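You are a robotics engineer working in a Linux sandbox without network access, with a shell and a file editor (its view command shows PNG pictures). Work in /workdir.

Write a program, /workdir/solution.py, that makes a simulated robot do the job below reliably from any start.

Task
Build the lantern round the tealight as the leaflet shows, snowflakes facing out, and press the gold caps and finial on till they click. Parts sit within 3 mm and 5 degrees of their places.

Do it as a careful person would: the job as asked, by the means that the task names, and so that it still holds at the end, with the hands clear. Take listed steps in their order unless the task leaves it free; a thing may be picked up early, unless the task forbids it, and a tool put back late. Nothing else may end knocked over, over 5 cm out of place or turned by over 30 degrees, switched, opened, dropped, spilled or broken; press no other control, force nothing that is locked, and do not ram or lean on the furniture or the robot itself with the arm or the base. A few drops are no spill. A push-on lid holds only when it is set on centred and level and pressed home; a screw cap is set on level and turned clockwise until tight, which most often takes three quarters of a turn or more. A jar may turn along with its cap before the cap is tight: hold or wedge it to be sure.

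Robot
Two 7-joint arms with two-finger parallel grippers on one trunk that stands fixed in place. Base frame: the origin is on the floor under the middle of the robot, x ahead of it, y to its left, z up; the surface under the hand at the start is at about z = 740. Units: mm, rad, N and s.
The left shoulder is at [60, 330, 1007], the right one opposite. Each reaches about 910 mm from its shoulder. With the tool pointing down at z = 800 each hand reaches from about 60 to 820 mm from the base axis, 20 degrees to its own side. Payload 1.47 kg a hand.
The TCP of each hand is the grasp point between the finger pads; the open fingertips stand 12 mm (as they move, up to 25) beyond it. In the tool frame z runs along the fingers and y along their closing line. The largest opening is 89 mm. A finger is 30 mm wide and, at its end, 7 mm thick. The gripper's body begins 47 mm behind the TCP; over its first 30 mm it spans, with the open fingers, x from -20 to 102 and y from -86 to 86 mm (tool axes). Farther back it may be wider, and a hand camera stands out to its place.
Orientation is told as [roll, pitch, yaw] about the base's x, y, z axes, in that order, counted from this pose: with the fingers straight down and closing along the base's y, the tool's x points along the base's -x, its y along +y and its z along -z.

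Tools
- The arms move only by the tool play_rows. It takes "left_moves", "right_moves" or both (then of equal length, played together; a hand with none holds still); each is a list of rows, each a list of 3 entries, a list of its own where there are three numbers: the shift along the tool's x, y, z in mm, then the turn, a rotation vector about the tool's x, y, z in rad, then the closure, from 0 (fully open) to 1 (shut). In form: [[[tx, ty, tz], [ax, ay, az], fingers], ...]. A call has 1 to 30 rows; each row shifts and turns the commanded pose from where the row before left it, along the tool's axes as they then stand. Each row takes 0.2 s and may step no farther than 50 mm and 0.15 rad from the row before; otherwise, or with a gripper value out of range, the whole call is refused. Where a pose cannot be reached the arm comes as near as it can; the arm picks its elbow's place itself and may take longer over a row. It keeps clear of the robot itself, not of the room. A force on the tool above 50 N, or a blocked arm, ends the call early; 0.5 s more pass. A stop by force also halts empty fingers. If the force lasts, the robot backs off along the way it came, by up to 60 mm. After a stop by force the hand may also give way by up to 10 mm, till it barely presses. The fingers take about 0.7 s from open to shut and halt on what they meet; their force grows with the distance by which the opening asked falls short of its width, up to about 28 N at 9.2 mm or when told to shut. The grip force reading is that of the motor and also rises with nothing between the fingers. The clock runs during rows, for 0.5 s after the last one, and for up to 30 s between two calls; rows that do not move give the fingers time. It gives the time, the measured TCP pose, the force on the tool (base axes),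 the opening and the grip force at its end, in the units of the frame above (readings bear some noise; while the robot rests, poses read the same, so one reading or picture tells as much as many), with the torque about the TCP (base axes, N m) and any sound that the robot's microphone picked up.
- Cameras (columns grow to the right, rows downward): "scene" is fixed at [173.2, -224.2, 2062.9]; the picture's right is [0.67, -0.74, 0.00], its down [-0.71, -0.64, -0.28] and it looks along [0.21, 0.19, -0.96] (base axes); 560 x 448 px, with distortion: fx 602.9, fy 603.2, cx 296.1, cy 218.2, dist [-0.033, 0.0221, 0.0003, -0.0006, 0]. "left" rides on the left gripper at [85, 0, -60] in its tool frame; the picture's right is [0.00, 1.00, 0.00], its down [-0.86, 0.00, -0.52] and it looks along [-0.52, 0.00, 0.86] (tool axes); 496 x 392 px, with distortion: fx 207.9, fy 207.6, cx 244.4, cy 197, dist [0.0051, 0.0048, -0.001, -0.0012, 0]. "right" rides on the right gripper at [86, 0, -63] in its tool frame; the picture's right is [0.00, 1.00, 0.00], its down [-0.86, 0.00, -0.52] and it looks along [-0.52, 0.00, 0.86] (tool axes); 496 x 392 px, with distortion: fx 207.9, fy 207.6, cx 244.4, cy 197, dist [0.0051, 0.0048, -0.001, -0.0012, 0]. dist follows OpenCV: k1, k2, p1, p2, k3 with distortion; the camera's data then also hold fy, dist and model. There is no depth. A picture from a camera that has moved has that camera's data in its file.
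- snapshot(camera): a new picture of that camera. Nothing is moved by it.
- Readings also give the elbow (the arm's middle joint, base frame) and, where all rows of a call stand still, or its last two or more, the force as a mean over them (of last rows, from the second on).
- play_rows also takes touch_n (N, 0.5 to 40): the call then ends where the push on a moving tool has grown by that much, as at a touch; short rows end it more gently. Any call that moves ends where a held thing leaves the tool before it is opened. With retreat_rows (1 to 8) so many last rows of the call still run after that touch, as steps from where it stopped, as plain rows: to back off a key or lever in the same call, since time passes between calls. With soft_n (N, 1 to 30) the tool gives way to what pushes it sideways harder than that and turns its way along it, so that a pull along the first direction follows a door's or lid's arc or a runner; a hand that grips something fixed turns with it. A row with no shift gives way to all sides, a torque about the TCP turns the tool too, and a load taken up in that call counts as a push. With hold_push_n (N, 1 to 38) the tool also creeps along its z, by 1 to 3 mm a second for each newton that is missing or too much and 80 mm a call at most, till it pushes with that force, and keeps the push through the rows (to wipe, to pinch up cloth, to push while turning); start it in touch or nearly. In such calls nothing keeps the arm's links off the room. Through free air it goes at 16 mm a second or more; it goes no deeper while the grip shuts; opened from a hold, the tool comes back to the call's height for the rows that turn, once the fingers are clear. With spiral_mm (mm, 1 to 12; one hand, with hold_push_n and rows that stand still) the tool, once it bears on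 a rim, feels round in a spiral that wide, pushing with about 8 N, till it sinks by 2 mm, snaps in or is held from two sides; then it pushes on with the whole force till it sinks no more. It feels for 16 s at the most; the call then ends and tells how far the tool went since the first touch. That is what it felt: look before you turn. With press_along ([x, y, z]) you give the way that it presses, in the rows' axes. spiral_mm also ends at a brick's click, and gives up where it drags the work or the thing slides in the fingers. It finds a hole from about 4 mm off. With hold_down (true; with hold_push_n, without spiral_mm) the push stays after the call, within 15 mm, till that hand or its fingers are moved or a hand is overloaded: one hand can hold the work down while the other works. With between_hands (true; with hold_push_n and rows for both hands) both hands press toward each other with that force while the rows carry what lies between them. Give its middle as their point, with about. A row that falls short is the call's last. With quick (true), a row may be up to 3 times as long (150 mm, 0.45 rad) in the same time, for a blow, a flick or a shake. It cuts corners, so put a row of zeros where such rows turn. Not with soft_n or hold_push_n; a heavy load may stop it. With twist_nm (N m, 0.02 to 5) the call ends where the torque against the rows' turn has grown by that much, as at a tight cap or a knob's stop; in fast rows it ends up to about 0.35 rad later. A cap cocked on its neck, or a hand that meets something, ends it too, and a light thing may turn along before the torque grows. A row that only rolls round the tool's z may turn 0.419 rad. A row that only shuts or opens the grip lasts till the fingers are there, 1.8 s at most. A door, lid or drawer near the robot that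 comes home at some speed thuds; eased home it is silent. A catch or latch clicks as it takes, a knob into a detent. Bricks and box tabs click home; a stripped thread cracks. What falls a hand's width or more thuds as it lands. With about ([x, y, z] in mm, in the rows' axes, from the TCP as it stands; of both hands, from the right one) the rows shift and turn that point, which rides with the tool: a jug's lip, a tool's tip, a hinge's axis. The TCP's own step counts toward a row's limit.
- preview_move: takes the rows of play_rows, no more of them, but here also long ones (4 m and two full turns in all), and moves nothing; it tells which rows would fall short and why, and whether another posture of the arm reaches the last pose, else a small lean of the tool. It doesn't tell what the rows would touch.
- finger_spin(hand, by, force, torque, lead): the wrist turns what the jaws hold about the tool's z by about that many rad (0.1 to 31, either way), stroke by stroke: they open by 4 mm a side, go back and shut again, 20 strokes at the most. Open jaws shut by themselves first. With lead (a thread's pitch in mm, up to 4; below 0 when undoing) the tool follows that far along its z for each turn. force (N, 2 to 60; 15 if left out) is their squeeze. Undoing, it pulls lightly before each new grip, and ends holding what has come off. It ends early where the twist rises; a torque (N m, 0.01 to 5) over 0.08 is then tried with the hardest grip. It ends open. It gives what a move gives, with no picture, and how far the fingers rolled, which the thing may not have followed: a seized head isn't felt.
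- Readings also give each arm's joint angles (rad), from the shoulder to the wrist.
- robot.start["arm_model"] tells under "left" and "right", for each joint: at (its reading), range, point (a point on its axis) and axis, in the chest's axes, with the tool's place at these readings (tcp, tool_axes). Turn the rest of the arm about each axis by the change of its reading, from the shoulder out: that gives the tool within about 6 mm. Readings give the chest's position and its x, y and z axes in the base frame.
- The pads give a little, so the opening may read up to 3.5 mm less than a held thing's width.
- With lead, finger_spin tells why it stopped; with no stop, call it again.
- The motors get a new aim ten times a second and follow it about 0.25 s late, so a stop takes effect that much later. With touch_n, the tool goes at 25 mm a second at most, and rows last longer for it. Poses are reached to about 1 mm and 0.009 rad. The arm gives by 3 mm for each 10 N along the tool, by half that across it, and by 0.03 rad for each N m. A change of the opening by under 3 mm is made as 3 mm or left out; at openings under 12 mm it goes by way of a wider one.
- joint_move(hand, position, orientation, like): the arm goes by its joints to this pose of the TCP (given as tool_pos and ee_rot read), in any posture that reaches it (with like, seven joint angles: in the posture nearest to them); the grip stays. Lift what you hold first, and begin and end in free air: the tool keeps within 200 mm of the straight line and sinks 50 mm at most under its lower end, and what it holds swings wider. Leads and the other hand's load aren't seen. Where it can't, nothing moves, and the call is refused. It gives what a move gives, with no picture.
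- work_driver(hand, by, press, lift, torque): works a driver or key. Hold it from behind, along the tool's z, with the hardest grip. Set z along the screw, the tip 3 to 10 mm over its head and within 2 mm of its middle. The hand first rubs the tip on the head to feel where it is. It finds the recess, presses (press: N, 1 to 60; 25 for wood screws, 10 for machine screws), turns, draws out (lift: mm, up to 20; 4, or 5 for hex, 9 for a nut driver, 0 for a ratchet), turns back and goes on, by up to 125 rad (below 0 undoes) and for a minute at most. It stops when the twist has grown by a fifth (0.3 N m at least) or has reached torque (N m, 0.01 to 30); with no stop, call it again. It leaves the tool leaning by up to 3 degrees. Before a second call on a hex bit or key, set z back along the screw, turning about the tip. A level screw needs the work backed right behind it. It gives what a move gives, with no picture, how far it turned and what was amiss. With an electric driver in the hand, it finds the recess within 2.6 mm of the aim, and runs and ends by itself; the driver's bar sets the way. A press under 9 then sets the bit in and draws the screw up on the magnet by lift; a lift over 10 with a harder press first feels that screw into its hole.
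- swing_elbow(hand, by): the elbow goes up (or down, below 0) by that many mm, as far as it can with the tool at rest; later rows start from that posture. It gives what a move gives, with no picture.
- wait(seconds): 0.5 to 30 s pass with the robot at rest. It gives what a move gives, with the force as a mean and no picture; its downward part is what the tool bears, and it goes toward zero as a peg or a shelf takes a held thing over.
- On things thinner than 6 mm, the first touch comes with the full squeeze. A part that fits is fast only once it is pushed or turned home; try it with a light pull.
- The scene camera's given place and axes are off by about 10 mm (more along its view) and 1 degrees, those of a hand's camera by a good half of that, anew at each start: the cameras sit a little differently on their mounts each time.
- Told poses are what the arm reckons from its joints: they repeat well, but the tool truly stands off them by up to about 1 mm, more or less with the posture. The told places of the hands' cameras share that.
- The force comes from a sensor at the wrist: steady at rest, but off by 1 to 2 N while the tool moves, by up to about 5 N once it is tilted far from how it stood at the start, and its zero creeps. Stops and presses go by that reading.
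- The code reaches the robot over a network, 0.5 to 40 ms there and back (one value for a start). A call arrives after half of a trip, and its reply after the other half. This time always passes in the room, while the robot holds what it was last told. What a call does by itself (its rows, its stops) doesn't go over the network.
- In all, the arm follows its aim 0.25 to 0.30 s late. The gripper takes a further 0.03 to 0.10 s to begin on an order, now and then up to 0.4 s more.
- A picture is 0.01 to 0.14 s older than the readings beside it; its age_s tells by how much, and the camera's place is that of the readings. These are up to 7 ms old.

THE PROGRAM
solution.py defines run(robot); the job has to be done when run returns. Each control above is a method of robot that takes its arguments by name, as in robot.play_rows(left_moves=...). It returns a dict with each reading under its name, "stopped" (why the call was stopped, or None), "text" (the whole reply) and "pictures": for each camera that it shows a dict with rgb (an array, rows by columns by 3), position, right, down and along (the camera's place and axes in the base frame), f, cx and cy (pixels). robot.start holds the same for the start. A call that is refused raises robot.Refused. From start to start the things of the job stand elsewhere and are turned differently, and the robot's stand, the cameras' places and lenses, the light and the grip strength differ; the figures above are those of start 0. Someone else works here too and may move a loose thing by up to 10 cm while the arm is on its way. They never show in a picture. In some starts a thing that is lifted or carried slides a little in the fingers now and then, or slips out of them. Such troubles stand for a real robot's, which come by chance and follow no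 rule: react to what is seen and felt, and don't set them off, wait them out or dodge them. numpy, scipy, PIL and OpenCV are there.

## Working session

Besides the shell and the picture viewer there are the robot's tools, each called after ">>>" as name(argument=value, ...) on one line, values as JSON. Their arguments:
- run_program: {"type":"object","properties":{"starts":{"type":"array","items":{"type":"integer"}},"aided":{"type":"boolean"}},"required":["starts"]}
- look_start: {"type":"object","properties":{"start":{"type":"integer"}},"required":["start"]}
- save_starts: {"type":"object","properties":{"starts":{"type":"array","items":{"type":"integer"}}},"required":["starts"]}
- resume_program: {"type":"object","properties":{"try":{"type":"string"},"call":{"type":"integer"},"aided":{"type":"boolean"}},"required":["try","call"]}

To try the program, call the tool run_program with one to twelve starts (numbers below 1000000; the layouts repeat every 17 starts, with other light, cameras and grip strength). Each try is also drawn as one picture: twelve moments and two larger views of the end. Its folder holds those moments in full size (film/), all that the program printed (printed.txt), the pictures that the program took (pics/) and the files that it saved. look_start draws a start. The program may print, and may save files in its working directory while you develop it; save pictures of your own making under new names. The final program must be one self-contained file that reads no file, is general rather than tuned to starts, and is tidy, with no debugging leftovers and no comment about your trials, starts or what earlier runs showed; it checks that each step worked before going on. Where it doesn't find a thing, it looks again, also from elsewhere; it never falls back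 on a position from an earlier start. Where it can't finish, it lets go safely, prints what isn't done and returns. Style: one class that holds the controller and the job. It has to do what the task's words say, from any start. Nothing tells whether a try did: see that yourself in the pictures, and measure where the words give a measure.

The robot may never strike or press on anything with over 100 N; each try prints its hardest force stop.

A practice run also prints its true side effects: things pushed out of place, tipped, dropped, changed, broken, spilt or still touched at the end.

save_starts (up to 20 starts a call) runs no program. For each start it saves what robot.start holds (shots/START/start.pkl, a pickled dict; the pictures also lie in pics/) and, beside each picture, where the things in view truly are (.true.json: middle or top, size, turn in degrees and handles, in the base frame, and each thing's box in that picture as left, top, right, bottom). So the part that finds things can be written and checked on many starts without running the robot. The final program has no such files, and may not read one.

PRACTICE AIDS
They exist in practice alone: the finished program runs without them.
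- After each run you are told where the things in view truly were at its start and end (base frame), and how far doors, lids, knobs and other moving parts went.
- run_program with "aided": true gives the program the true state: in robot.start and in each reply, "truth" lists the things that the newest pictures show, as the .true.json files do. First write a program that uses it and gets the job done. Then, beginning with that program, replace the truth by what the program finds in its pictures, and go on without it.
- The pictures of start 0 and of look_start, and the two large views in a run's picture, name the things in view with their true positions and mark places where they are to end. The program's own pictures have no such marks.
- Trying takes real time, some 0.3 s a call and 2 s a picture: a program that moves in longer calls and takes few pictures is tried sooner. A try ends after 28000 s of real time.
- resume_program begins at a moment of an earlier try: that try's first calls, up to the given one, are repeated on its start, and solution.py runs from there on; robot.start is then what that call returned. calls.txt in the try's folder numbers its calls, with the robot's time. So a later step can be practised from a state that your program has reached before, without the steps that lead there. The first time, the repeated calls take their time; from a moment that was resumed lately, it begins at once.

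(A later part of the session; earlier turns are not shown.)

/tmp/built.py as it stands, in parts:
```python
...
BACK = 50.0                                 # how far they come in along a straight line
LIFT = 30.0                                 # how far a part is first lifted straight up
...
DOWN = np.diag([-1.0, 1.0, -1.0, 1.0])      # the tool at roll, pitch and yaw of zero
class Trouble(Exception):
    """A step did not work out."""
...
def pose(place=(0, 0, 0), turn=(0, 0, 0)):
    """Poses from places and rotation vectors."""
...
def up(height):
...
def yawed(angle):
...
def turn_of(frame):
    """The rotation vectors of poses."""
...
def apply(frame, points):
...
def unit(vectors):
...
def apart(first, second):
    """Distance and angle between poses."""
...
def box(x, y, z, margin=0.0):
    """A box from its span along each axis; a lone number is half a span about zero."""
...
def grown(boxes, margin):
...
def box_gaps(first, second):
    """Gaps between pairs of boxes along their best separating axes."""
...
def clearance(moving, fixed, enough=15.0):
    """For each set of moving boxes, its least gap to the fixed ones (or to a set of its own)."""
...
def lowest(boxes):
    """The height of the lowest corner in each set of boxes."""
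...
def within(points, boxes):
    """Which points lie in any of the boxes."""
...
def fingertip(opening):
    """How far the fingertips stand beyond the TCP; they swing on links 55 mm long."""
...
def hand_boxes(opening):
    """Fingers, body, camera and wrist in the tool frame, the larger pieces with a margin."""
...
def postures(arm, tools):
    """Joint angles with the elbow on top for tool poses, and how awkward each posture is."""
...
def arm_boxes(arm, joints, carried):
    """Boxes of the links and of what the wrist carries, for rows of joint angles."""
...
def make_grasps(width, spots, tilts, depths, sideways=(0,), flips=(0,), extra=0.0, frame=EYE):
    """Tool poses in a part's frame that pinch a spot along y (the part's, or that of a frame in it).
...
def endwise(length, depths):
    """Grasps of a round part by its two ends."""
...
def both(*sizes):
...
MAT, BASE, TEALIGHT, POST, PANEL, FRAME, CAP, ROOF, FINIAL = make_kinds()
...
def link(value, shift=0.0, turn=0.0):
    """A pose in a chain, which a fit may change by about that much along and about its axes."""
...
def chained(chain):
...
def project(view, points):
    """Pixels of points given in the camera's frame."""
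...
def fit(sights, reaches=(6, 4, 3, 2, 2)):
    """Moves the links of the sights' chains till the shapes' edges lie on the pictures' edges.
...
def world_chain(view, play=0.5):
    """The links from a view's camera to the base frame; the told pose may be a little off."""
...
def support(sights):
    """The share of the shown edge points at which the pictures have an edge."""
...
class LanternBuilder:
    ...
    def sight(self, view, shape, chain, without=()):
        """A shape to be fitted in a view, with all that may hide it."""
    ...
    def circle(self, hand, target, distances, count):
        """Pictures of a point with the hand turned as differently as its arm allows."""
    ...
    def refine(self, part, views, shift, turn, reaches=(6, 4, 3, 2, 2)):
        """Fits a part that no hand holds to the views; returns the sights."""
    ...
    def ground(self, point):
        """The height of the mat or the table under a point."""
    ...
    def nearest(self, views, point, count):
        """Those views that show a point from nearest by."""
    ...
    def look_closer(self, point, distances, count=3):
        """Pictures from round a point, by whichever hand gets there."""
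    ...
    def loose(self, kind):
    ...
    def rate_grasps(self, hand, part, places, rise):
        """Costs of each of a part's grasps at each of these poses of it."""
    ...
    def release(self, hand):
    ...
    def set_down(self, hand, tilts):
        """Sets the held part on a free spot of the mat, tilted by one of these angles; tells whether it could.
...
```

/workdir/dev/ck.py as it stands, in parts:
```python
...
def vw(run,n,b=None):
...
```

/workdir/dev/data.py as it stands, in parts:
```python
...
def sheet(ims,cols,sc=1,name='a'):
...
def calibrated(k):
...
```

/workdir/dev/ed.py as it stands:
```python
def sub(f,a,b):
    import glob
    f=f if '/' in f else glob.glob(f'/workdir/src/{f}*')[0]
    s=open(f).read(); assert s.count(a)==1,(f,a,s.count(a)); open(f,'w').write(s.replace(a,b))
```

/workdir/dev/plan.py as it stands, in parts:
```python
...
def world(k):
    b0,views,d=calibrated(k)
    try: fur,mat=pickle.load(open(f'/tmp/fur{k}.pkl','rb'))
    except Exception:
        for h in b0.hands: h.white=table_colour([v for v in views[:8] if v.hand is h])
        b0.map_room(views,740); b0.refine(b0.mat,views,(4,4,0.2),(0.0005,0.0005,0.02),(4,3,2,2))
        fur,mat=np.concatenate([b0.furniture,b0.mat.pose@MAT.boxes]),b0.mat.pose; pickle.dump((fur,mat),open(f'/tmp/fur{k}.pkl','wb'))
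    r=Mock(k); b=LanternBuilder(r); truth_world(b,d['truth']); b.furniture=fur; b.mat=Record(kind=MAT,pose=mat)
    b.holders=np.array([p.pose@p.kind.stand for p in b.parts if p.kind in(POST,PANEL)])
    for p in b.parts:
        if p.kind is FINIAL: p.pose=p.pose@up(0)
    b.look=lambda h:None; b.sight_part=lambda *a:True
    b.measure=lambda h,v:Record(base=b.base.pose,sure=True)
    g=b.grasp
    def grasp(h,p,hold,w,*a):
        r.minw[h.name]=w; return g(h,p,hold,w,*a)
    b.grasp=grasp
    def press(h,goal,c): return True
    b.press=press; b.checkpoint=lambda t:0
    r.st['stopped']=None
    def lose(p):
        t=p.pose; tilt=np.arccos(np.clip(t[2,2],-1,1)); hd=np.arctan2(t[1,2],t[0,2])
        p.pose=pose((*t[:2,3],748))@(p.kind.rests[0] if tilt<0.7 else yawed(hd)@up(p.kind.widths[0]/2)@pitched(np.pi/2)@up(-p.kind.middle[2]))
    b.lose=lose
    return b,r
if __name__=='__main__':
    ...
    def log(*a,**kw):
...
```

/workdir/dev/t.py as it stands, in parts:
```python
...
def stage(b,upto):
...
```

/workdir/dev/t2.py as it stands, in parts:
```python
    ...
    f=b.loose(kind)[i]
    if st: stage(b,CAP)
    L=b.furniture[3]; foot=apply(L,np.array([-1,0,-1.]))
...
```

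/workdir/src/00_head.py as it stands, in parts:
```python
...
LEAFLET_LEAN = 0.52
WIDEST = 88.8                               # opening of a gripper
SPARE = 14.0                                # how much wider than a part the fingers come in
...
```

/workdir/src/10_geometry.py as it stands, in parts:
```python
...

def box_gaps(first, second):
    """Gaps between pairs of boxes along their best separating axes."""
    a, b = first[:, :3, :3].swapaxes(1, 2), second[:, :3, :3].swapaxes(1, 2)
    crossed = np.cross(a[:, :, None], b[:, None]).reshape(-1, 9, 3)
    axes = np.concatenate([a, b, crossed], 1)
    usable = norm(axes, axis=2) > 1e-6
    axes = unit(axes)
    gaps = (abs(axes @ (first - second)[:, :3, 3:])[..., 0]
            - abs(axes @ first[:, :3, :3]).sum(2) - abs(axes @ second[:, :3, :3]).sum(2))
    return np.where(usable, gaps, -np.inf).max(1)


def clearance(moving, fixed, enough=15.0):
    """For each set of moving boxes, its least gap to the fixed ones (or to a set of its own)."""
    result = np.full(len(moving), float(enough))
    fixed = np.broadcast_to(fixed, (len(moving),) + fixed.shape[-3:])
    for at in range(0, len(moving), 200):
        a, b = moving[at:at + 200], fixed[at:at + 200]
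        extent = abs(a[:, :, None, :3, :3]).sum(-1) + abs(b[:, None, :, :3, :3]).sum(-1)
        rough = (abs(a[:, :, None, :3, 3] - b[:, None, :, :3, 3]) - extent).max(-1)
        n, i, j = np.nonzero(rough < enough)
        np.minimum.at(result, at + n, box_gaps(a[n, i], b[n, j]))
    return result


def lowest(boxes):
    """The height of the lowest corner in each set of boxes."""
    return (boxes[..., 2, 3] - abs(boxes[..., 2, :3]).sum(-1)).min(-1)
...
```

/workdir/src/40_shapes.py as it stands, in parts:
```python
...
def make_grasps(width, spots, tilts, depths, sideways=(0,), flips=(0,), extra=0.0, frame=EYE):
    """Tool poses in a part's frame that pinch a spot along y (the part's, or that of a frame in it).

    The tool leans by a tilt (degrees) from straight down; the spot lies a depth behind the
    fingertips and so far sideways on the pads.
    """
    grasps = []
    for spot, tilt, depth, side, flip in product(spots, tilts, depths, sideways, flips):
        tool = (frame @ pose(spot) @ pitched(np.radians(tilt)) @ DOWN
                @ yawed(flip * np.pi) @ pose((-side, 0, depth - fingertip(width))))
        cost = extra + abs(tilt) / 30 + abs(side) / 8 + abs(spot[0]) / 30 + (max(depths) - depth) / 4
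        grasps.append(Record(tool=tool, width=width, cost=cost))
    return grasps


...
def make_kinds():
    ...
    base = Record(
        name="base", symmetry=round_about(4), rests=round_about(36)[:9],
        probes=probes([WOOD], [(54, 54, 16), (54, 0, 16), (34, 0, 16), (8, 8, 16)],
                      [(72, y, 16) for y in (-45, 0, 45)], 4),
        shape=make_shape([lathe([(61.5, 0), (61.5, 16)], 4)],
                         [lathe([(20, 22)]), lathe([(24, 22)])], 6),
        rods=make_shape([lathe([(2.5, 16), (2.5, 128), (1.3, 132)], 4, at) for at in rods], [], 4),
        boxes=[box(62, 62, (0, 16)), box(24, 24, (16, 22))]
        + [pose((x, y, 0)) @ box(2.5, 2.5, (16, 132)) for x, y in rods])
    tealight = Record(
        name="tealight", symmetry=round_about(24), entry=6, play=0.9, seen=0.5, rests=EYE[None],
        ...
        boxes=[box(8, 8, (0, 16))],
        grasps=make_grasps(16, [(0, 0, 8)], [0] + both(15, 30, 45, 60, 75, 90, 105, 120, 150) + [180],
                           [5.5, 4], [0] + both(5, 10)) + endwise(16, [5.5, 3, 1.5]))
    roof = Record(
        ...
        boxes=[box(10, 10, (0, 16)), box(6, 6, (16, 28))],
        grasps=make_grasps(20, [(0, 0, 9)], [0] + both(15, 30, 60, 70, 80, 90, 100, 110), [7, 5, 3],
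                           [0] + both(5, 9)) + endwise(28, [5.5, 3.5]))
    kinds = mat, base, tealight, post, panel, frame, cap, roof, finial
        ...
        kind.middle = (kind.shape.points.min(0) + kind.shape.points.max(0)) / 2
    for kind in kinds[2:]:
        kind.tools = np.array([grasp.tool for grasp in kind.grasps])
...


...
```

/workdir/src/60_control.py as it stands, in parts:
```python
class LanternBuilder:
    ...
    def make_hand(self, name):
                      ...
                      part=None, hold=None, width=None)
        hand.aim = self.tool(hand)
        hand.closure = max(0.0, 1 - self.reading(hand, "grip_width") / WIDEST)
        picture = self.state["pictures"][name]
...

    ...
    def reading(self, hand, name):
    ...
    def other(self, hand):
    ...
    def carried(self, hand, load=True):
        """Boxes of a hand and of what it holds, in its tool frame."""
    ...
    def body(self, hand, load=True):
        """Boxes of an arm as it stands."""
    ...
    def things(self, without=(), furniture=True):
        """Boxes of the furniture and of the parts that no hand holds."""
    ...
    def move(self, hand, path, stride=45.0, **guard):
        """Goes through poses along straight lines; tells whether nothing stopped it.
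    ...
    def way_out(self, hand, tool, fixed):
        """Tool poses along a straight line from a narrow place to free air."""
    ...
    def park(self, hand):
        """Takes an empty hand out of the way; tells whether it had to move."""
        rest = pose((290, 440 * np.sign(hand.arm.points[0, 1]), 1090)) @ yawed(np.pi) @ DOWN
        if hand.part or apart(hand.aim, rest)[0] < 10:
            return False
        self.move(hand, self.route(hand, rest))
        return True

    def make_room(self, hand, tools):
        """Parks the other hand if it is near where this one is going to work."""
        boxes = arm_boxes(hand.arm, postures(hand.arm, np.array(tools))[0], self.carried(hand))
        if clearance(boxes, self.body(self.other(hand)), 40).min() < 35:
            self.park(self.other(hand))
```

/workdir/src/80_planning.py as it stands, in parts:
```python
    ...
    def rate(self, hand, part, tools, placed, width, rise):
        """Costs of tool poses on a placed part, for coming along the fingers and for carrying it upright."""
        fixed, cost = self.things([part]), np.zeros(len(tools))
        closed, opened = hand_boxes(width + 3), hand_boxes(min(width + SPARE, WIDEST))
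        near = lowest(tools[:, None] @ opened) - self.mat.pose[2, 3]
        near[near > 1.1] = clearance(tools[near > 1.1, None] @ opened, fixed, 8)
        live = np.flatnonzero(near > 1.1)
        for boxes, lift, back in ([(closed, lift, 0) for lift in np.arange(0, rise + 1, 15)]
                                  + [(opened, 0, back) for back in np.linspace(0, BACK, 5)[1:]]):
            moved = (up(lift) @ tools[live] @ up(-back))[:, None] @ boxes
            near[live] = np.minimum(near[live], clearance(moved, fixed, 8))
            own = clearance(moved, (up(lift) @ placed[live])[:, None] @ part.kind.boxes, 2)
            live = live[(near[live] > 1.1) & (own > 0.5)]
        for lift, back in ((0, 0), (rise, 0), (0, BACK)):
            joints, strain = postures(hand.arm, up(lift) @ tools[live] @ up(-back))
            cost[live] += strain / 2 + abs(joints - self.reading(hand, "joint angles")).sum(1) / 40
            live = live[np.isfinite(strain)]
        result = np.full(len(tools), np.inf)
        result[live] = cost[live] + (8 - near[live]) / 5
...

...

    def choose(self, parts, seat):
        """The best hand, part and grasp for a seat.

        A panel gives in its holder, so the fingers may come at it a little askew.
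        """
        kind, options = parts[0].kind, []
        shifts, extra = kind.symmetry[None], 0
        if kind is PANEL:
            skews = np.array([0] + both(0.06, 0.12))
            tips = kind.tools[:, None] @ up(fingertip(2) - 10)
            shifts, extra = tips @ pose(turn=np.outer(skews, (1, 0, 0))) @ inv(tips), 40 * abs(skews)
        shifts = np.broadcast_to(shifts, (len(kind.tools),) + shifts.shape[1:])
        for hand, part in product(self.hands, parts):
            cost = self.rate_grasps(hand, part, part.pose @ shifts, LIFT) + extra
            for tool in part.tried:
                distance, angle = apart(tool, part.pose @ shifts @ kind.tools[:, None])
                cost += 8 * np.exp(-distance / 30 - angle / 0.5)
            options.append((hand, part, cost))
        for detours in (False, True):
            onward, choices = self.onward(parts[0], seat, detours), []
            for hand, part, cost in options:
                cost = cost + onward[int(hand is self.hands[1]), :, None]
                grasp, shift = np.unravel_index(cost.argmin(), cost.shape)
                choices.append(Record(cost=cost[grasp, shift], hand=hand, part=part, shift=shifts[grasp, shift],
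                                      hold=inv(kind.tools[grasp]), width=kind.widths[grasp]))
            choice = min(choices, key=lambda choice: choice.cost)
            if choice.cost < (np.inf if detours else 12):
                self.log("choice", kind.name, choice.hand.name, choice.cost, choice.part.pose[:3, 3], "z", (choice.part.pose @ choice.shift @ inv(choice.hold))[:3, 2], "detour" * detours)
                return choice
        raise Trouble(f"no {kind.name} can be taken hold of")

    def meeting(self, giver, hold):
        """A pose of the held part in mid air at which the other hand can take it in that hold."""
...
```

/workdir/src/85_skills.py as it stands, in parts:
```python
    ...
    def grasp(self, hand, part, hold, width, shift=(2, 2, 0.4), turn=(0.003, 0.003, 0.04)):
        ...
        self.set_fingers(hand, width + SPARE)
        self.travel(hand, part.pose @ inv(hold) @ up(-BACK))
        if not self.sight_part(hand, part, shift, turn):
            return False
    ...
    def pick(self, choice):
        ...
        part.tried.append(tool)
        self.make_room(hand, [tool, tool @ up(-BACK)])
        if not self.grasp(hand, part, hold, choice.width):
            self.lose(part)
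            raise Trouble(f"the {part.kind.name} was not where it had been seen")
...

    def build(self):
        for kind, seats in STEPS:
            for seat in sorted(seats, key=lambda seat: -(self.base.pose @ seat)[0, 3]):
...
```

View /workdir/pics/a.png

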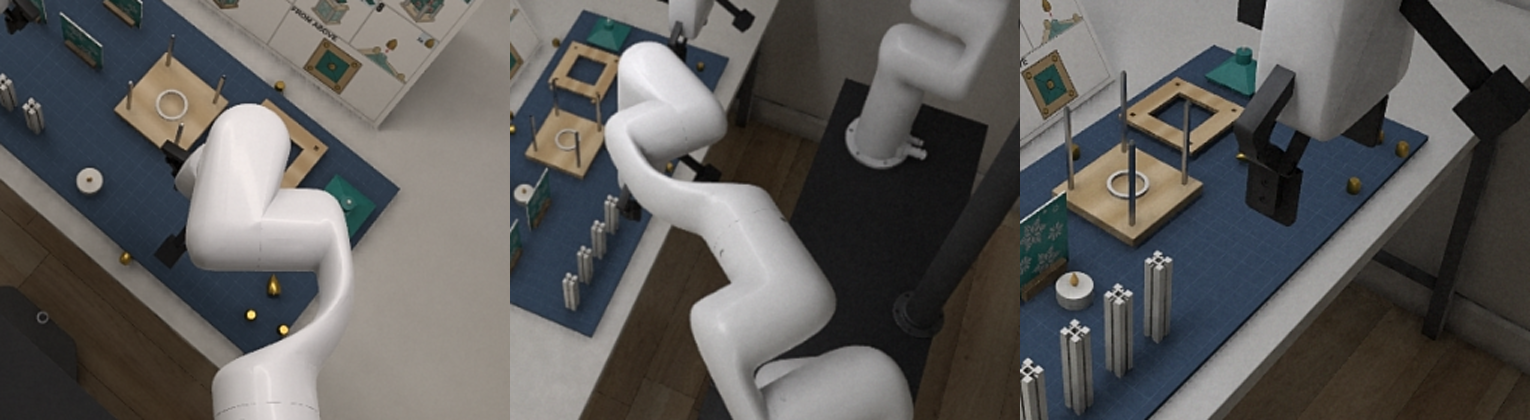

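```bash
cd /workdir/dev
cat > e1.py <<'E'
from ed import sub
sub('40','''[0] + both(15, 30, 45, 60, 75, 90, 105, 120, 150) + [180],
                           [5.5, 4], [0] + both(5, 10)) + endwise(16, [5.5, 3, 1.5]))''',
'''[0] + both(7, 15, 30, 45, 60, 75, 90, 105, 120, 150) + [180],
                           [5.5, 4, 1.5, -1.5], [0] + both(5, 10)) + endwise(16, [5.5, 3, 1.5]))''')
sub('40','''[0] + both(15, 30, 60, 70, 80, 90, 100, 110), [7, 5, 3],
                           [0] + both(5, 9))''','''[0] + both(15, 30, 45, 60, 70, 80, 90, 100, 110, 125), [7, 5, 2.5],
                           [0] + both(5, 9))''')
sub('40','''        + [pose((x, y, 0)) @ box(2.5, 2.5, (16, 132)) for x, y in rods])''','''        + [pose((x, y, 0)) @ box(2.5, 2.5, (16, 132)) for x, y in rods],
        grasps=make_grasps(5, [(x, 46, 112) for x in both(46)], [0] + both(15), [14], flips=(0, 1)))''')
sub('40','''kinds[2:]''','''kinds[1:]''')
sub('40','''(max(depths) - depth) / 4''','''(max(depths) - depth) ** 1.5 / 5''')
sub('80','''        near = lowest(tools[:, None] @ opened) - self.mat.pose[2, 3]
        near[near > 1.1] = clearance(tools[near > 1.1, None] @ opened, fixed, 8)
        live = np.flatnonzero(near > 1.1)
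        for boxes, lift, back in ([(closed, lift, 0) for lift in np.arange(0, rise + 1, 15)]
                                  + [(opened, 0, back) for back in np.linspace(0, BACK, 5)[1:]]):
            moved = (up(lift) @ tools[live] @ up(-back))[:, None] @ boxes
            near[live] = np.minimum(near[live], clearance(moved, fixed, 8))
            own = clearance(moved, (up(lift) @ placed[live])[:, None] @ part.kind.boxes, 2)
            live = live[(near[live] > 1.1) & (own > 0.5)]
        for lift, back in ((0, 0), (rise, 0), (0, BACK)):
            joints, strain = postures(hand.arm, up(lift) @ tools[live] @ up(-back))
            cost[live] += strain / 2 + abs(joints - self.reading(hand, "joint angles")).sum(1) / 40
            live = live[np.isfinite(strain)]
''','''        near = np.minimum(8, lowest(tools[:, None] @ closed[[1, 6, -1]]) - self.mat.pose[2, 3])
        live = np.flatnonzero(near > 1.1)
        for boxes, lift, back in ([(closed[[2, 7]], 0, 0)] + [(opened, 0, back) for back in np.linspace(0, BACK, 5)]
                                  + [(closed, lift, 0) for lift in np.arange(0, rise + 1, 15)]):
            moved = (up(lift) @ tools[live] @ up(-back))[:, None] @ boxes
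            near[live] = np.minimum(near[live], clearance(moved, fixed, 8))
            if not lift:
                near[live] *= clearance(moved, placed[live, None] @ part.kind.boxes, 1) > 0.5
            live = live[near[live] > 1.1]
            if len(boxes) > 2 and (lift, back) in ((0, 0), (0, BACK), (rise // 15 * 15, 0)):
                joints, strain = postures(hand.arm, up(lift) @ tools[live] @ up(-back))
                cost[live] += strain / 2 + abs(joints - self.reading(hand, "joint angles")).sum(1) / 40
                live = live[np.isfinite(strain)]
''')
sub('10','''    fixed = np.broadcast_to(fixed, (len(moving),) + fixed.shape[-3:])
    for at in range(0, len(moving), 200):
        a, b = moving[at:at + 200], fixed[at:at + 200]
        extent = abs(a[:, :, None, :3, :3]).sum(-1) + abs(b[:, None, :, :3, :3]).sum(-1)
        rough = (abs(a[:, :, None, :3, 3] - b[:, None, :, :3, 3]) - extent).max(-1)
        n, i, j = np.nonzero(rough < enough)
        np.minimum.at(result, at + n, box_gaps(a[n, i], b[n, j]))
    return result
''','''    fixed = np.broadcast_to(fixed, (len(moving),) + fixed.shape[-3:])
    for at in range(0, len(moving), 200):
        a, b = moving[at:at + 200], fixed[at:at + 200]
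        close = True
        for axis in range(3):
            reach_a, reach_b = (abs(boxes[..., axis, :3]).sum(-1) for boxes in (a, b))
            close &= (abs(a[:, :, None, axis, 3] - b[:, None, :, axis, 3])
                      < reach_a[:, :, None] + reach_b[:, None] + enough)
        n, i, j = np.nonzero(close)
        np.minimum.at(result, at + n, box_gaps(a[n, i], b[n, j], enough))
    return result
''')
sub('10','''def box_gaps(first, second):
    """Gaps between pairs of boxes along their best separating axes."""
    a, b = first[:, :3, :3].swapaxes(1, 2), second[:, :3, :3].swapaxes(1, 2)
    crossed = np.cross(a[:, :, None], b[:, None]).reshape(-1, 9, 3)
    axes = np.concatenate([a, b, crossed], 1)
    usable = norm(axes, axis=2) > 1e-6
    axes = unit(axes)
    gaps = (abs(axes @ (first - second)[:, :3, 3:])[..., 0]
            - abs(axes @ first[:, :3, :3]).sum(2) - abs(axes @ second[:, :3, :3]).sum(2))
    return np.where(usable, gaps, -np.inf).max(1)
''','''def box_gaps(first, second, enough):
    """Gaps between pairs of boxes along their best separating axes, exact up to what is enough."""
    edges = np.concatenate([first[:, :3, :3], second[:, :3, :3]], 2)
    span = np.concatenate([edges, (first - second)[:, :3, 3:]], 2)

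    def widest(axes, pairs):
        lengths = np.sqrt((axes * axes) @ np.ones(3))
        return ((abs(axes @ span[pairs]) @ (-1, -1, -1, -1, -1, -1, 1.0) - 1e-6) / (lengths + 1e-9)).max(1)

    edges = edges.swapaxes(1, 2)
    gaps = widest(edges, slice(None))
    near = np.flatnonzero(gaps < enough)
    crossed = np.cross(edges[near, :3, None], edges[near, None, 3:]).reshape(-1, 9, 3)
    gaps[near] = np.maximum(gaps[near], widest(crossed, near))
    return gaps
''')
sub('85','''    def build(self):
''','''    def pull_base(self):
        """Slides the base a little nearer, by a rod, if it stands far out or has a part close behind it."""
        base, middle = self.base, self.base.pose[:3, 3]
        behind = pose(middle) @ box((40, 170), 110, 40)
        if middle[0] < FAR and not within(np.array([part.pose[:3, 3] for part in self.parts]), [behind]).any():
            return
        shifts = pose(np.outer(np.arange(12, 39, 2), (-1, 0, 0)))
        swept = (shifts @ pose(middle) @ box((-100, 0), 66, (2, 30)))[:, None]
        shifts = shifts[clearance(swept, self.things([base])) > 0]
        places = base.pose @ BASE.symmetry
        cost = np.array([self.rate_grasps(hand, base, places, 0) + BASE.costs[:, None] for hand in self.hands])
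        cost += 2 * abs((places @ BASE.tools[:, None])[..., 1, 1]) + (places @ BASE.tools[:, None])[..., 0, 3] / 100
        which, grasp, place = np.unravel_index(cost.argmin(), cost.shape)
        hand, hold = self.hands[which], inv(BASE.symmetry[place] @ BASE.tools[grasp])
        if len(shifts) and np.isfinite(cost.min()):
            self.make_room(hand, [base.pose @ inv(hold)])
            if self.grasp(hand, base, hold, BASE.widths[grasp]):
                self.move(hand, [shifts[-1] @ hand.aim], 3, touch_n=15)
                self.release(hand)
            self.locate_base()

    def locate_base(self):
        """Finds afresh where the base stands."""
        middle = self.base.pose[:3, 3]
        self.base.pose[2, 3] = self.ground(middle)
        self.base.pose = pose(self.base.pose[:3, 3]) @ yawed(np.arctan2(*self.base.pose[1::-1, 0]))
        sights = self.refine(self.base, self.look_closer(middle + (0, 0, 16), (250, 290)),
                             (10, 10, 0.4), (0.001, 0.001, 0.1), (16, 12, 8, 6, 4, 3, 2, 2))
        self.log("base", middle, self.base.pose[:3, 3], turn_of(self.base.pose) * 57, support(sights), sights=sights)

    def build(self):
        if len(self.loose(TEALIGHT)):
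            self.pull_base()
''')
sub('00','''WIDEST =''','''FAR = 690.0                                 # a base beyond this has its far wall barely in reach
WIDEST =''')
E
python e1.py; python - <<'E'
s=open('/workdir/dev/plan.py').read()
s=s.replace("    b.lose=lose\n","    b.lose=lose; b.locate_base=lambda:b.log('set down')\n")
open('/workdir/dev/plan.py','w').write(s)
E
(python plan.py 1 9 11 0 2 6 15 8 > /tmp/p1.txt 2>&1 &); python plan.py 3 5 4 10 14 12 7 13 16 > /tmp/p2.txt 2>&1; sleep 30; cut -c1-420 /tmp/p1.txt /tmp/p2.txt
```

```text
1 setdown teaR2 posR1 posR0 posR0 posR0 panR2 panR5 panR29* handover handover panL6 croR1 capR3 capR2 capR3 capR3 rooR1 finR37* setdown finR8 t447 cpu45
9 setdown teaR3 posR1 posR1 posR0 posR1 panR9 panL2 panL5 panL7 croR1 capR4 capR3 capR3 [no cap can be taken hold of] FAILED t333 cpu41
11 setdown teaR2 posR1 posR1 posR0 posR1 panL5 panL2 panL4 panL6 croR1 capR4 capR3 capR3 capL12* rooR1 finR35* setdown finR8 t430 cpu14
0 setdown teaL2 [no clear way for the right arm] teaL2 [no clear way for the right arm] teaL3 posL0 posL0 posL1 posL1 panL0 panL1 panL0 panL1 croR1 capR4 capL4 capR6 capL13* rooR1 finR9 t412 cpu14
2 teaL2 posL1 posR1 posR0 posR0 panR1 panR1 panR1 panL1 croR1 capR3 capR4 capR4 capR11 rooR1 finR35* setdown finR8 t397 cpu15
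6 teaL2 posL1 posR1 posR0 posR0 panR1 panL1 panL1 panL1 croR1 capR2 capR3 capR3 capL10 rooR1 finL8 t383 cpu13
15 teaL2 posL1 posR1 posR0 posR0 panR1 panR1 panR1 panL1 croR1 capL3 capR3 capR3 capL13* rooR1 finR8 t398 cpu14
8 teaL2 posL1 posR1 posR0 posR0 panR0 panL1 panL1 panL0 croR1 capR3 capR3 capR3 [no cap can be taken hold of] FAILED t315 cpu84
3 setdown teaL1 [no clear way for the right arm] teaL2 [no clear way for the right arm] teaL2 [no clear way for the right arm] teaL3 [no clear way for the right arm] teaR5 [no clear way for the left arm] teaL6 [no clear way for the right arm] teaL8 [no clear way for the right arm] teaL8 [no clear way for the right arm] teaL10 [no clear way for the right arm] teaL12 [no clear way for the right arm] teaR13* [no clear w
5 teaL2 posL0 posR1 posR0 posR0 panR1 panL1 panL0 panL1 croR1 capL3 capL3 capR4 capR4 rooR0 finR9 t384 cpu25
4 teaL3 posR1 posR0 posR0 posR0 panR1 panR1 panL2 panL1 croR1 capR2 capR3 capR4 capR5 rooR0 finR10 t379 cpu16
10 setdown teaL2 posL0 posL1 posL0 posL0 panL1 panL1 panL0 panL1 croR1 capL3 capL3 capL2 capR3 rooR0 finR10 t394 cpu15
14 teaL11* setdown teaL1 posL0 posL0 posR1 posR0 panR1 panR1 panL1 panL1 croL1 capL2 capL2 capL3 capL4 [no clear way for the left arm] FAILED t339 cpu18
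12 teaL2 posL0 posR1 posR0 posL1 panL1 panL1 panL1 panL1 croR1 capL3 capR3 capR3 capR3 rooR0 finR9 t384 cpu16
7 teaR2 posR1 posR1 posR0 posR0 panL4 panR1 panL2 panL1 croR1 capR3 capR3 capR3 capR4 rooR0 finL8 t390 cpu14
13 teaR2 posR1 posR0 posR0 posR0 panR1 panL2 panL3 panL1 croR1 capR3 capR3 capR3 capR3 rooR0 finR9 t375 cpu13
16 teaR2 posL1 posL1 posL0 posL0 panL1 panL1 panL1 panL1 croR1 capL4 capR4 capR3 capR4 rooR1 finR8 t384 cpu13
```

```bash
cd /workdir/dev; tail -n 1 /tmp/p1.txt | cut -c1-300; cat > t3.py <<'E'
from t import *
np.set_printoptions(precision=2)
def dbg(k,fn):
  b,r=world(k); b.log=lambda *a,**k:0
  ro=b.route
  def route(h,g):
    try: return ro(h,g)
    except Trouble as e:
        fixed=np.concatenate([b.things(),grown(b.body(b.other(h)),10)])
        print(e,'from',h.aim[:3,3],h.aim[:3,2],'to',g[:3,3],g[:3,2],b.reading(h,'joint angles'),postures(h.arm,g[None]),len(b.way_out(h,h.aim,fixed)),len(b.way_out(h,g,fixed)),'other',b.other(h).aim[:3,3])
        for T in (h.aim,g):
            B=arm_boxes(h.arm,postures(h.arm,T[None])[0],b.carried(h))[0]; print(np.array([clearance(x[None,None],fixed)[0] for x in B]))
        raise SystemExit
  b.route=route
  try: fn(b)
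  except SystemExit: pass
dbg(3,lambda b:b.build())
dbg(14,lambda b:b.build())
E
python t3.py 2>&1 | cut -c1-400; sed -i 's/^for k,kind,i,st in .*/for k,kind,i,st in ((9,CAP,2,1),(8,CAP,0,1),(8,FINIAL,0,1)):/; s/^    if st: stage(b,CAP)/    b.pull_base(); stage(b,CAP)/' t2.py; python t2.py | cut -c1-250
```

```text
8 teaL2 posL1 posR1 posR0 posR0 panR0 panL1 panL1 panL0 croR1 capR3 capR3 capR3 [no cap can be taken hold of] FAILED t315 cpu84
no clear way for the right arm from [ 387.9 -252.7 1057. ] [ 0. -0. -1.] to [ 290. -440. 1090.] [ 0.  0. -1.] [ 1.29 -0.74 -0.74  2.21 -0.47  1.53 -2.43] (array([[-0.45, -0.76,  0.  ,  2.32, -0.  ,  1.58, -0.45]]), array([0.])) 1 1 other [436.   -74.   920.63]
[15.   15.   15.   15.   15.   15.    5.25  4.32  4.09  8.31 15.   15.   15.   15.   15.   15.   15.   15.   15.   15.  ]
[15. 15. 15. 15. 15. 15. 15. 15. 15. 15. 15. 15. 15. 15. 15. 15. 15. 15. 15. 15.]
no clear way for the left arm from [ 344.34 -352.53  806.84] [ 0.03 -0.12 -0.99] to [ 462.72 -113.78  922.84] [ 0.06 -0.11 -0.99] [ 1.17  1.11  0.    0.81  0.02  1.1  -0.15] (array([[ 0.83,  0.38,  0.  ,  1.7 ,  0.03,  0.94, -0.24]]), array([0.])) 1 1 other [ 290. -440. 1090.]
[15.   15.   15.   15.   15.   15.   15.   15.   15.   15.   15.   15.   15.   15.   15.   15.   15.   -4.26 15.   14.11 15.  ]
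[15. 15. 15. 15. 15. 15. 15. 15. 15. 15. 15. 15. 15. 15. 15. 15. 15. 15. 14. 15. 15.]
9 cap [ 810. -134.  748.] base [ 672. -120.  748.] mat far edge 839.5901869171289 leaflet box foot [860.9  15.7 742.5]
  0.8 strain 0.6 right 16 z [ 0.2  0.5 -0.9] x [0.3 0.8 0.5] [(0.8, 12, 'crown frame'), (0.8, 12, 'crown frame'), (0.8, 12, 'crown frame')]
  0.8 strain 0.6 right 16 z [ 0.2  0.5 -0.9] x [0.3 0.8 0.5] [(0.8, 12, 'crown frame'), (0.8, 12, 'crown frame'), (0.8, 12, 'crown frame')]
  0.8 strain 0.8 right 16 z [ 0.2  0.5 -0.9] x [0.3 0.8 0.5] [(0.8, 12, 'crown frame'), (0.8, 12, 'crown frame'), (0.8, 12, 'crown frame')]
  8.0 strain inf left 16 z [ 0.  0. -1.] x [-0.1 -1.   0. ] [(9.9, 2, 'MAT'), (9.9, 7, 'MAT'), (10.3, 2, 'MAT')]
8 cap [750. -89. 740.] base [572. -70. 748.] mat far edge 739.97950317824 leaflet box foot [758.3  63.  742.5]
  2.2 strain 0.8 left 16 z [ 0.5  0.  -0.9] x [0.9 0.  0.5] [(2.2, 3, 'finial'), (2.3, 14, 'post'), (2.3, 14, 'post')]
  2.2 strain 1.6 right 16 z [ 0.5  0.  -0.9] x [0.9 0.  0.5] [(2.2, 3, 'finial'), (2.3, 14, 'post'), (2.3, 14, 'post')]
  1.7 strain 0.8 left 16 z [ 0.5  0.  -0.9] x [0.9 0.  0.5] [(1.7, 2, 'table'), (1.7, 7, 'table'), (2.0, 2, 'table')]
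  2.2 strain 0.8 left 16 z [ 0.5  0.  -0.9] x [0.9 0.  0.5] [(2.2, 3, 'finial'), (2.3, 14, 'post'), (2.3, 14, 'post')]
8 finial [719.1 -55.5 758. ] base [572. -70. 748.] mat far edge 739.97950317824 leaflet box foot [758.3  63.  742.5]
  5.5 strain 0.2 left 28 z [ 0.2 -0.5 -0.9] x [ 0.3 -0.8  0.5] [(5.5, 7, 'MAT'), (6.2, 6, 'MAT'), (6.2, 1, 'MAT')]
  5.4 strain 0.6 left 28 z [ 0.3 -0.7 -0.7] x [ 0.3 -0.7  0.7] [(5.4, 6, 'MAT'), (5.4, 7, 'MAT'), (6.1, 6, 'MAT')]
  4.6 strain 2.6 left 28 z [ 0.1 -0.2 -1. ] x [-0.4  0.9 -0.3] [(4.6, 2, 'MAT'), (4.6, 7, 'MAT'), (5.5, 2, 'MAT')]
  6.5 strain inf left 28 z [ 0. -0. -1.] x [ 0.4 -0.9  0. ] [(6.5, 7, 'MAT'), (6.6, 2, 'MAT'), (6.6, 0, 'leaflet')]
```

```bash
cd /workdir/dev; cat > e1.py <<'E'
from ed import sub
s=open('/workdir/src/80_planning.py').read()
a=s.index('    def choose('); b=s.index('    def meeting(')
s=s[:a]+'''    def choose(self, parts, seat):
        """The best hand, part and grasp for a seat.

        Where no plain grasp leads straight there, detours count too, and fingers that come a
        little askew: the part lines up with them as they shut.
        """
        kind = parts[0].kind
        tips = (kind.tools @ up(fingertip(kind.widths) - 7))[:, None, None]
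        for detours in (False, True):
            skews = np.array([0] + both(0.06, 0.12) * detours)
            shifts = kind.symmetry[:, None] @ tips @ pose(turn=np.outer(skews, (1, 0, 0))) @ inv(tips)
            shifts = shifts.reshape(len(tips), -1, 4, 4)
            onward, choices = self.onward(parts[0], seat, detours), []
            for hand, part in product(self.hands, parts):
                cost = (self.rate_grasps(hand, part, part.pose @ shifts, LIFT)
                        + np.tile(40 * abs(skews), len(kind.symmetry)) + onward[int(hand is self.hands[1]), :, None])
                for tool in part.tried:
                    distance, angle = apart(tool, part.pose @ shifts @ kind.tools[:, None])
                    cost += 8 * np.exp(-distance / 30 - angle / 0.5)
                grasp, shift = np.unravel_index(cost.argmin(), cost.shape)
                choices.append(Record(cost=cost[grasp, shift], hand=hand, part=part, shift=shifts[grasp, shift],
                                      hold=inv(kind.tools[grasp]), width=kind.widths[grasp]))
            choice = min(choices, key=lambda choice: choice.cost)
            if choice.cost < (np.inf if detours else 12):
                self.log("choice", kind.name, choice.hand.name, choice.cost, choice.part.pose[:3, 3], "z", (choice.part.pose @ choice.shift @ inv(choice.hold))[:3, 2], "detour" * detours)
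                return choice
        raise Trouble(f"no {kind.name} can be taken hold of")

'''+s[b:]
open('/workdir/src/80_planning.py','w').write(s)
sub('80','''        fixed, cost = self.things([part]), np.zeros(len(tools))
''','''        fixed = np.concatenate([self.things([part]), grown(self.other(hand).parked, 25)])
        cost = np.zeros(len(tools))
''')
sub('60','''        hand.aim = self.tool(hand)
        hand.closure =''','''        hand.rest = pose((290, 440 * np.sign(hand.arm.points[0, 1]), 1090)) @ yawed(np.pi) @ DOWN
        hand.parked = arm_boxes(hand.arm, postures(hand.arm, hand.rest[None])[0], hand_boxes(WIDEST))[0]
        hand.aim = self.tool(hand)
        hand.closure =''')
sub('60','''        rest = pose((290, 440 * np.sign(hand.arm.points[0, 1]), 1090)) @ yawed(np.pi) @ DOWN
        if hand.part or apart(hand.aim, rest)[0] < 10:
            return False
        self.move(hand, self.route(hand, rest))
''','''        if hand.part or apart(hand.aim, hand.rest)[0] < 10:
            return False
        self.move(hand, self.route(hand, hand.rest))
''')
sub('60','''    def make_room(self, hand, tools):
        """Parks the other hand if it is near where this one is going to work."""
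        boxes = arm_boxes(hand.arm, postures(hand.arm, np.array(tools))[0], self.carried(hand))
''','''    def make_room(self, hand, tools):
        """Parks the other hand if it is near where this one is going to work."""
        tools = np.concatenate([tools, tools @ up(-BACK)])
        boxes = arm_boxes(hand.arm, postures(hand.arm, tools)[0], self.carried(hand))
''')
sub('85','''[tool, tool @ up(-BACK)])
        if not self.grasp''','''[tool])
        if not self.grasp''')
sub('85','''[tool, tool @ up(-BACK)])
        self.travel''','''[tool])
        self.travel''')
E
python e1.py; pkill -f plan.py; (python plan.py 1 9 11 0 2 6 15 8 > /tmp/p1.txt 2>&1 &); python plan.py 3 5 4 10 14 12 7 13 16 > /tmp/p2.txt 2>&1; while pgrep -f plan.py >/dev/null; do sleep 3; done; cut -c1-300 /tmp/p1.txt /tmp/p2.txt
```

```text
1 setdown teaR2 posR1 posR0 posR0 posR0 panR2 panR5 panR29* handover handover panL6* croR1 capR3 capR2 capR3 capR3 rooR1 finR37* setdown finR8 t446 cpu36
9 setdown teaR3 posR1 posR1 posR0 posR1 panR9* panL2 panL6 panL7* croR1 capR4 capR3 capR3 capR9* rooR1 finR9 t396 cpu23
11 setdown teaR2 posR1 posR1 posR0 posR1 panL5 panL2 panL4* panL6* croR1 capR4 capR3 capR3 capL12* rooR1 finR35* setdown finR8 t430 cpu21
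0 setdown teaL2 posL0 posL0 posL1 posL1 panL0 panL1 panL0 panL1 croR1 capR4 capL4 capR6 capL13* rooR1 finR9 t405 cpu12
2 teaL2 posL1 posR1 posR0 posR0 panR1 panR1 panR1 panL1 croR1 capR3 capR4 capR4 capR11 rooR1 finR35* setdown finR8 t397 cpu13
6 teaL2 posL1 posR1 posR0 posR0 panR1 panL1 panL1 panL1 croR1 capR2 capR3 capR3 capR14* rooR1 finL8 t379 cpu16
15 teaL2 posR1 posR0 posR0 posR0 panR1 panR1 panR1 panL1 croR1 capL3 capR3 capR3 capL13* rooR1 finR8 t404 cpu21
8 setdown teaL2 posL0 posR1 posR0 posR0 panR1 panL1 panL1 panL1 croR1 capL3 capR4 capR4 [no cap can be taken hold of] FAILED t334 cpu79
3 setdown teaL1 [no clear way for the right arm] teaL2 [no clear way for the right arm] teaL2 [no clear way for the right arm] teaL3 [no clear way for the right arm] teaR5 [no clear way for the left arm] teaL6 [no clear way for the right arm] teaL8 [no clear way for the right arm] teaL8 [no clear wa
5 teaL2 posL0 posR1 posR0 posR0 panR1 panL1 panL0 panL1 croR1 capL3 capL3 capR4 capR4 rooR0 finR9 t384 cpu17
4 teaL3 posR1 posR0 posR0 posR0 panR1 panR1 panL2 panL1 croR1 capR2 capR3 capR4 capR5 rooR0 finR10 t379 cpu14
10 setdown teaL2 posL0 posL1 posL0 posL0 panL1 panL1 panL0 panL1 croR1 capL3 capL3 capL2 capR3 rooR0 finR10 t394 cpu16
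14 teaL11* setdown teaL1 posL0 posL0 posR1 posR0 panR1 panR1 panL1 panL1 croL1 capL2 capL2 capL3 capL4 rooR1 finL38* setdown finL8 t420 cpu18
12 teaL2 posL0 posR1 posR0 posL1 panL1 panL1 panL1 panL1 croR1 capL3 capR3 capR3 capR3 rooR0 finR9 t384 cpu14
7 teaR2 posR1 posR1 posR0 posR0 panL4 panR1 panL2 panL1 croR1 capR3 capR3 capR3 capR4 rooR0 finL8 t390 cpu12
13 teaR2 posR1 posR0 posR0 posR0 panR1 panL2 panL3 panL1 croR1 capR3 capR3 capR3 capR3 rooR0 finR9 t375 cpu13
16 teaR2 posL1 posL1 posL0 posL0 panL1 panL1 panL1 panL1 croR1 capL4 capR4 capR3 capR4 rooR1 finR8 t384 cpu20
```

```bash
cd /workdir/dev; cat data.py | head -60; cat > t3.py <<'E'
from t import *
import cv2
b,r=world(8); b0,views,d=calibrated(8)
L=b.furniture[3]; print(L)
p=np.array([750,-89,748.]); ims=[]
for v in b0.nearest(views,p,4):
    C=chained(world_chain(v)); c=project(v,apply(C,p)); h=45; sc=4
    im=np.pad((255*v.image.clip(0,1)**(1/2.2)).astype(np.uint8),((h,h),(h,h),(0,0)))[int(c[1]):int(c[1])+2*h,int(c[0]):int(c[0])+2*h]
    im=cv2.resize(im,None,fx=sc,fy=sc,interpolation=cv2.INTER_CUBIC)
    ys=np.linspace(-1,1,150)
    for P,col in ((apply(L,np.c_[-np.ones(150),ys,-np.ones(150)]),(255,0,0)),(apply(b.mat.pose,np.c_[170*np.ones(150),ys*340,8*np.ones(150)]),(0,255,0))):
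        for u in (project(v,apply(C,P))-np.floor(c)+h+.5)*sc: cv2.circle(im,(int(u[0]),int(u[1])),1,col,-1)
    ims.append(im)
cv2.imwrite('/workdir/pics/a.png',np.hstack(ims)[...,::-1])
print([t for t in d['truth'] if t['name']=='corner cap'][0])
E
python t3.py | cut -c1-500
```

```text
from mock import *
import cv2
from PIL import Image
class Replay:
    def __init__(s,start): s.start=start
    def snapshot(s,camera): return {'pictures':{camera:s.pic}}
def replay(path,cls='LanternBuilder'):
    d=pickle.load(open(glob.glob(f'/workdir/runs/{path}')[0]+'/data.pkl','rb'))
    r=Replay(d['start']); b=G[cls](r); views=[]
    for v in d['views']:
        b.state=v['state']; r.pic=v['pic']; w=b.look(b.hands[v['hand']=='right']); w.rgb=v['pic']['rgb']; w.raw=v; views.append(w)
    return b,views,d
def sheet(ims,cols,sc=1,name='a'):
    ims=[cv2.resize(i,None,fx=sc,fy=sc,interpolation=cv2.INTER_CUBIC if sc>1 else cv2.INTER_AREA) if sc!=1 else i for i in ims]
    H=max(i.shape[0] for i in ims);W=max(i.shape[1] for i in ims)
    ims=[np.pad(i,((0,H-i.shape[0]),(0,W-i.shape[1]),(0,0))) for i in ims]
    while len(ims)%cols: ims.append(np.zeros_like(ims[0]))
    Image.fromarray(np.vstack([np.hstack(ims[i:i+cols]) for i in range(0,len(ims),cols)])).save(f'/workdir/pics/{name}.png')
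def drawn(sights,half=60,sc=4,tag='',centre=None,dots=True):
    v=sights[0].view; U=[];S=[]
    for s in sights:
        T=G['chained'](s.chain); sh=G['outline'](v,s.shape,T,s.covers)
        U.append(G['project'](v,G['apply'](T,s.shape.points[sh]))); sup=getattr(s,'support',[])
        S.append(sup if len(sup)==len(sh) else np.zeros(len(sh),bool))
    s=sights[0]; c=G['project'](v,G['apply'](G['chained'](s.chain),s.shape.points)).mean(0) if centre is None else np.array(centre)
    c=np.clip(np.round(c),0,[495,391]).astype(int); U=np.vstack(U); S=np.hstack(S)
    im=np.pad((255*v.image.clip(0,1)**(0.75/2.2)).astype(np.uint8),((half,half),(half,half),(0,0)))[c[1]:c[1]+2*half,c[0]:c[0]+2*half]
    im=cv2.resize(im,None,fx=sc,fy=sc,interpolation=cv2.INTER_CUBIC)
    if dots:
      for u,ok in zip((U-c+half+0.5)*sc-0.5,S): cv2.circle(im,tuple(np.round(u*16).astype(int).tolist()),14,(0,255,0) if ok else (255,0,0),-1,cv2.LINE_AA,4)
    cv2.putText(im,str(tag),(4,14),0,0.45,(255,255,0),1)
    return im
def runof(k): return ('010' if k<2 else '011' if k<10 else '012')+f'_start{k}'
def calibrated(k):
    b,views,d=replay(runof(k)); c=pickle.load(open('/workdir/dev/cals.pkl','rb'))[k]
    for h,T in zip(b.hands,c): h.camera.pose=h.camera.prior=T; h.camera.sigma=h.camera.sigma*0
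    return b,views,d
def oldviews(run):
    b,_,d=calibrated(0); out=[]
    for s in pickle.load(open(glob.glob(f'/workdir/runs/{run}*')[0]+'/shots.pkl','rb')):
        if s['cam']=='scene': out.append(None); continue
        b.state=s['read']; b.robot.pic=s['pic']; v=b.look(b.hands[s['cam']=='right']); v.rgb=s['pic']['rgb']; out.append(v)
    return b,out,d
[[ 67.1 -17.8  84.3 909.7]
 [  4.7 254.4   5.9  73.6]
 [-38.5   0.  147.5 851.5]
 [  0.    0.    0.    1. ]]
{'name': 'corner cap', 'centre': [750.0, -89.0, 748.0], 'size': [16.0, 16.0, 16.0], 'yaw': -88.0, 'tilt': 0, 'foot_top_z': [740.0, 756.0]}
```

View /workdir/pics/a.png

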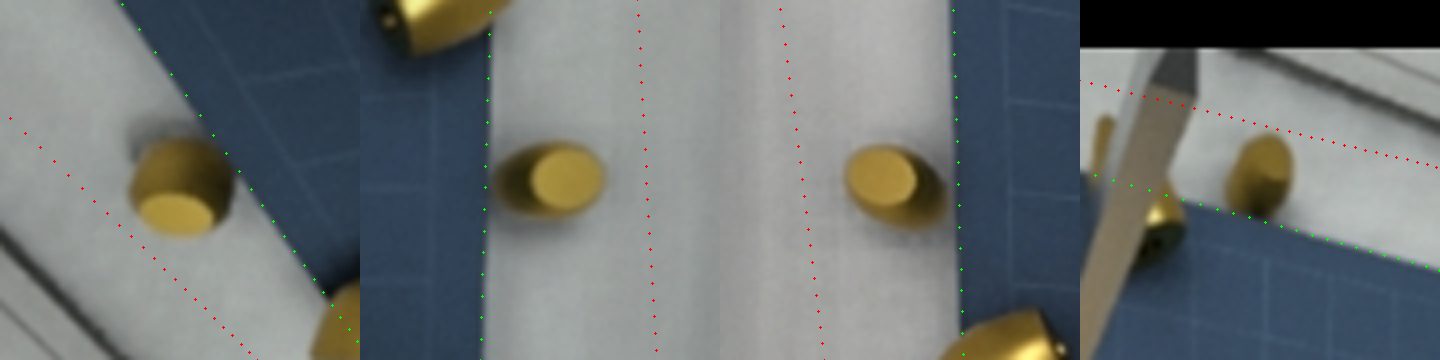

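```bash
cd /workdir/dev; cat ck.py; cat > e1.py <<'E'
from ed import sub
sub('40','[5.5, 4, 1.5, -1.5], [0] + both(5, 10)) + endwise','[5.5, 4, 1.5], [0] + both(5, 10))\n        + make_grasps(15, [(0, 0, 12)], [0] + both(7, 15), [2.5, 0.7], [0] + both(5, 10), extra=4) + endwise')
sub('75','box((-5, 150), (middle','box((-3, 150), (middle')
sub('85','''            self.make_room(hand, [base.pose @ inv(hold)])''','''            self.make_room(hand, shifts @ base.pose @ inv(hold))''')
E
python e1.py; rm /tmp/fur*.pkl; python plan.py 8 3 0 | cut -c1-300
```

```text
from data import *
import data
load('devlib.py','truth.py'); globals().update({k:v for k,v in G.items() if not k.startswith('__')})
class NoRobot:
    n=0
    def snapshot(s,camera): return {'pictures':{camera:s.pic}}
def _mk(d):
    b=LanternBuilder.__new__(LanternBuilder); b.__dict__.update(d); b.robot=NoRobot(); b.log=lambda *a,**k:print(*a); return b
def rundir(run): return sorted(glob.glob(f'/workdir/runs/{run}*'))[-1]
def ck(run,n): return _mk(G['_U'](open(f'{rundir(run)}/ck/{n}.pkl','rb')).load())
def vw(run,n,b=None):
    d=G['_U'](open(f'{rundir(run)}/vw/{n}.pkl','rb')).load()
    if b is None: b=_mk(d['b'])
    keep=b.state; b.state=d['b']['state']; b.robot.pic=d['pic']; v=b.look(b.hands[d['hand']=='right']); v.rgb=d['pic']['rgb']; v.truth=d['truth']; v.n=n; b.state=keep
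    return b,v
8 setdown teaL2 posL0 posR1 posR0 posR0 panR1 panL1 panL1 panL1 croR1 capL3 capR4 capR4 capR8 rooR0 finL35* setdown finL8 t423 cpu23
3 setdown teaL1 posL0 posR1 posR0 posR0 panR1 panR1 panR0 panL1 croR1 capL3 capL3 capL4 capR4 rooR0 finR34* setdown finR7 t412 cpu30
0 setdown teaL2 posL0 posL0 posL1 posL1 panL0 panL1 panL0 panL1 croR1 capR4 capL4 capR6 capL36* setdown capL9 rooR1 finR9 t424 cpu25
```

```bash
cd /workdir/dev; cat > t3.py <<'E'
from ck import *
ims=[]
for run,n in (('020_start16',196),('020_start16',213),('020_start16',179),('020_start16',145),('020_start13',158),('020_start13',278)):
    b,v=vw(run,n); ims.append((255*(v.rgb[130:392,170:320]/255.)**0.6).astype(np.uint8))
    h=v.hand; pads=up(fingertip(h.width)-8); row=[]
    for dz in range(-3,13):
        hold=pose(-dz*h.aim[2,:3])@h.hold
        grip=[link(hold@pose(POST.middle),(0.4,0.4,0.05),0.004),link(pose(-POST.middle))]
        s=b.sight(v,POST.shape,[h.camera]+grip); fit([s],(3,2)); row.append(int(s.support.sum()))
    print(n,len(s.support),row)
sheet(ims,6,1.7)
E
python t3.py
```

```text
196 130 [79, 83, 82, 84, 82, 90, 89, 89, 92, 111, 112, 102, 98, 96, 101, 97]
213 130 [83, 83, 83, 86, 93, 91, 95, 100, 114, 110, 97, 96, 96, 95, 91, 94]
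179 130 [82, 90, 106, 105, 96, 87, 90, 93, 89, 92, 86, 90, 84, 82, 82, 81]
145 126 [95, 96, 107, 108, 105, 92, 90, 88, 84, 88, 88, 86, 88, 84, 86, 83]
158 127 [86, 93, 107, 107, 106, 95, 93, 89, 86, 90, 90, 89, 88, 87, 86, 82]
278 130 [91, 98, 109, 109, 94, 89, 94, 91, 87, 88, 88, 86, 85, 81, 86, 86]
```

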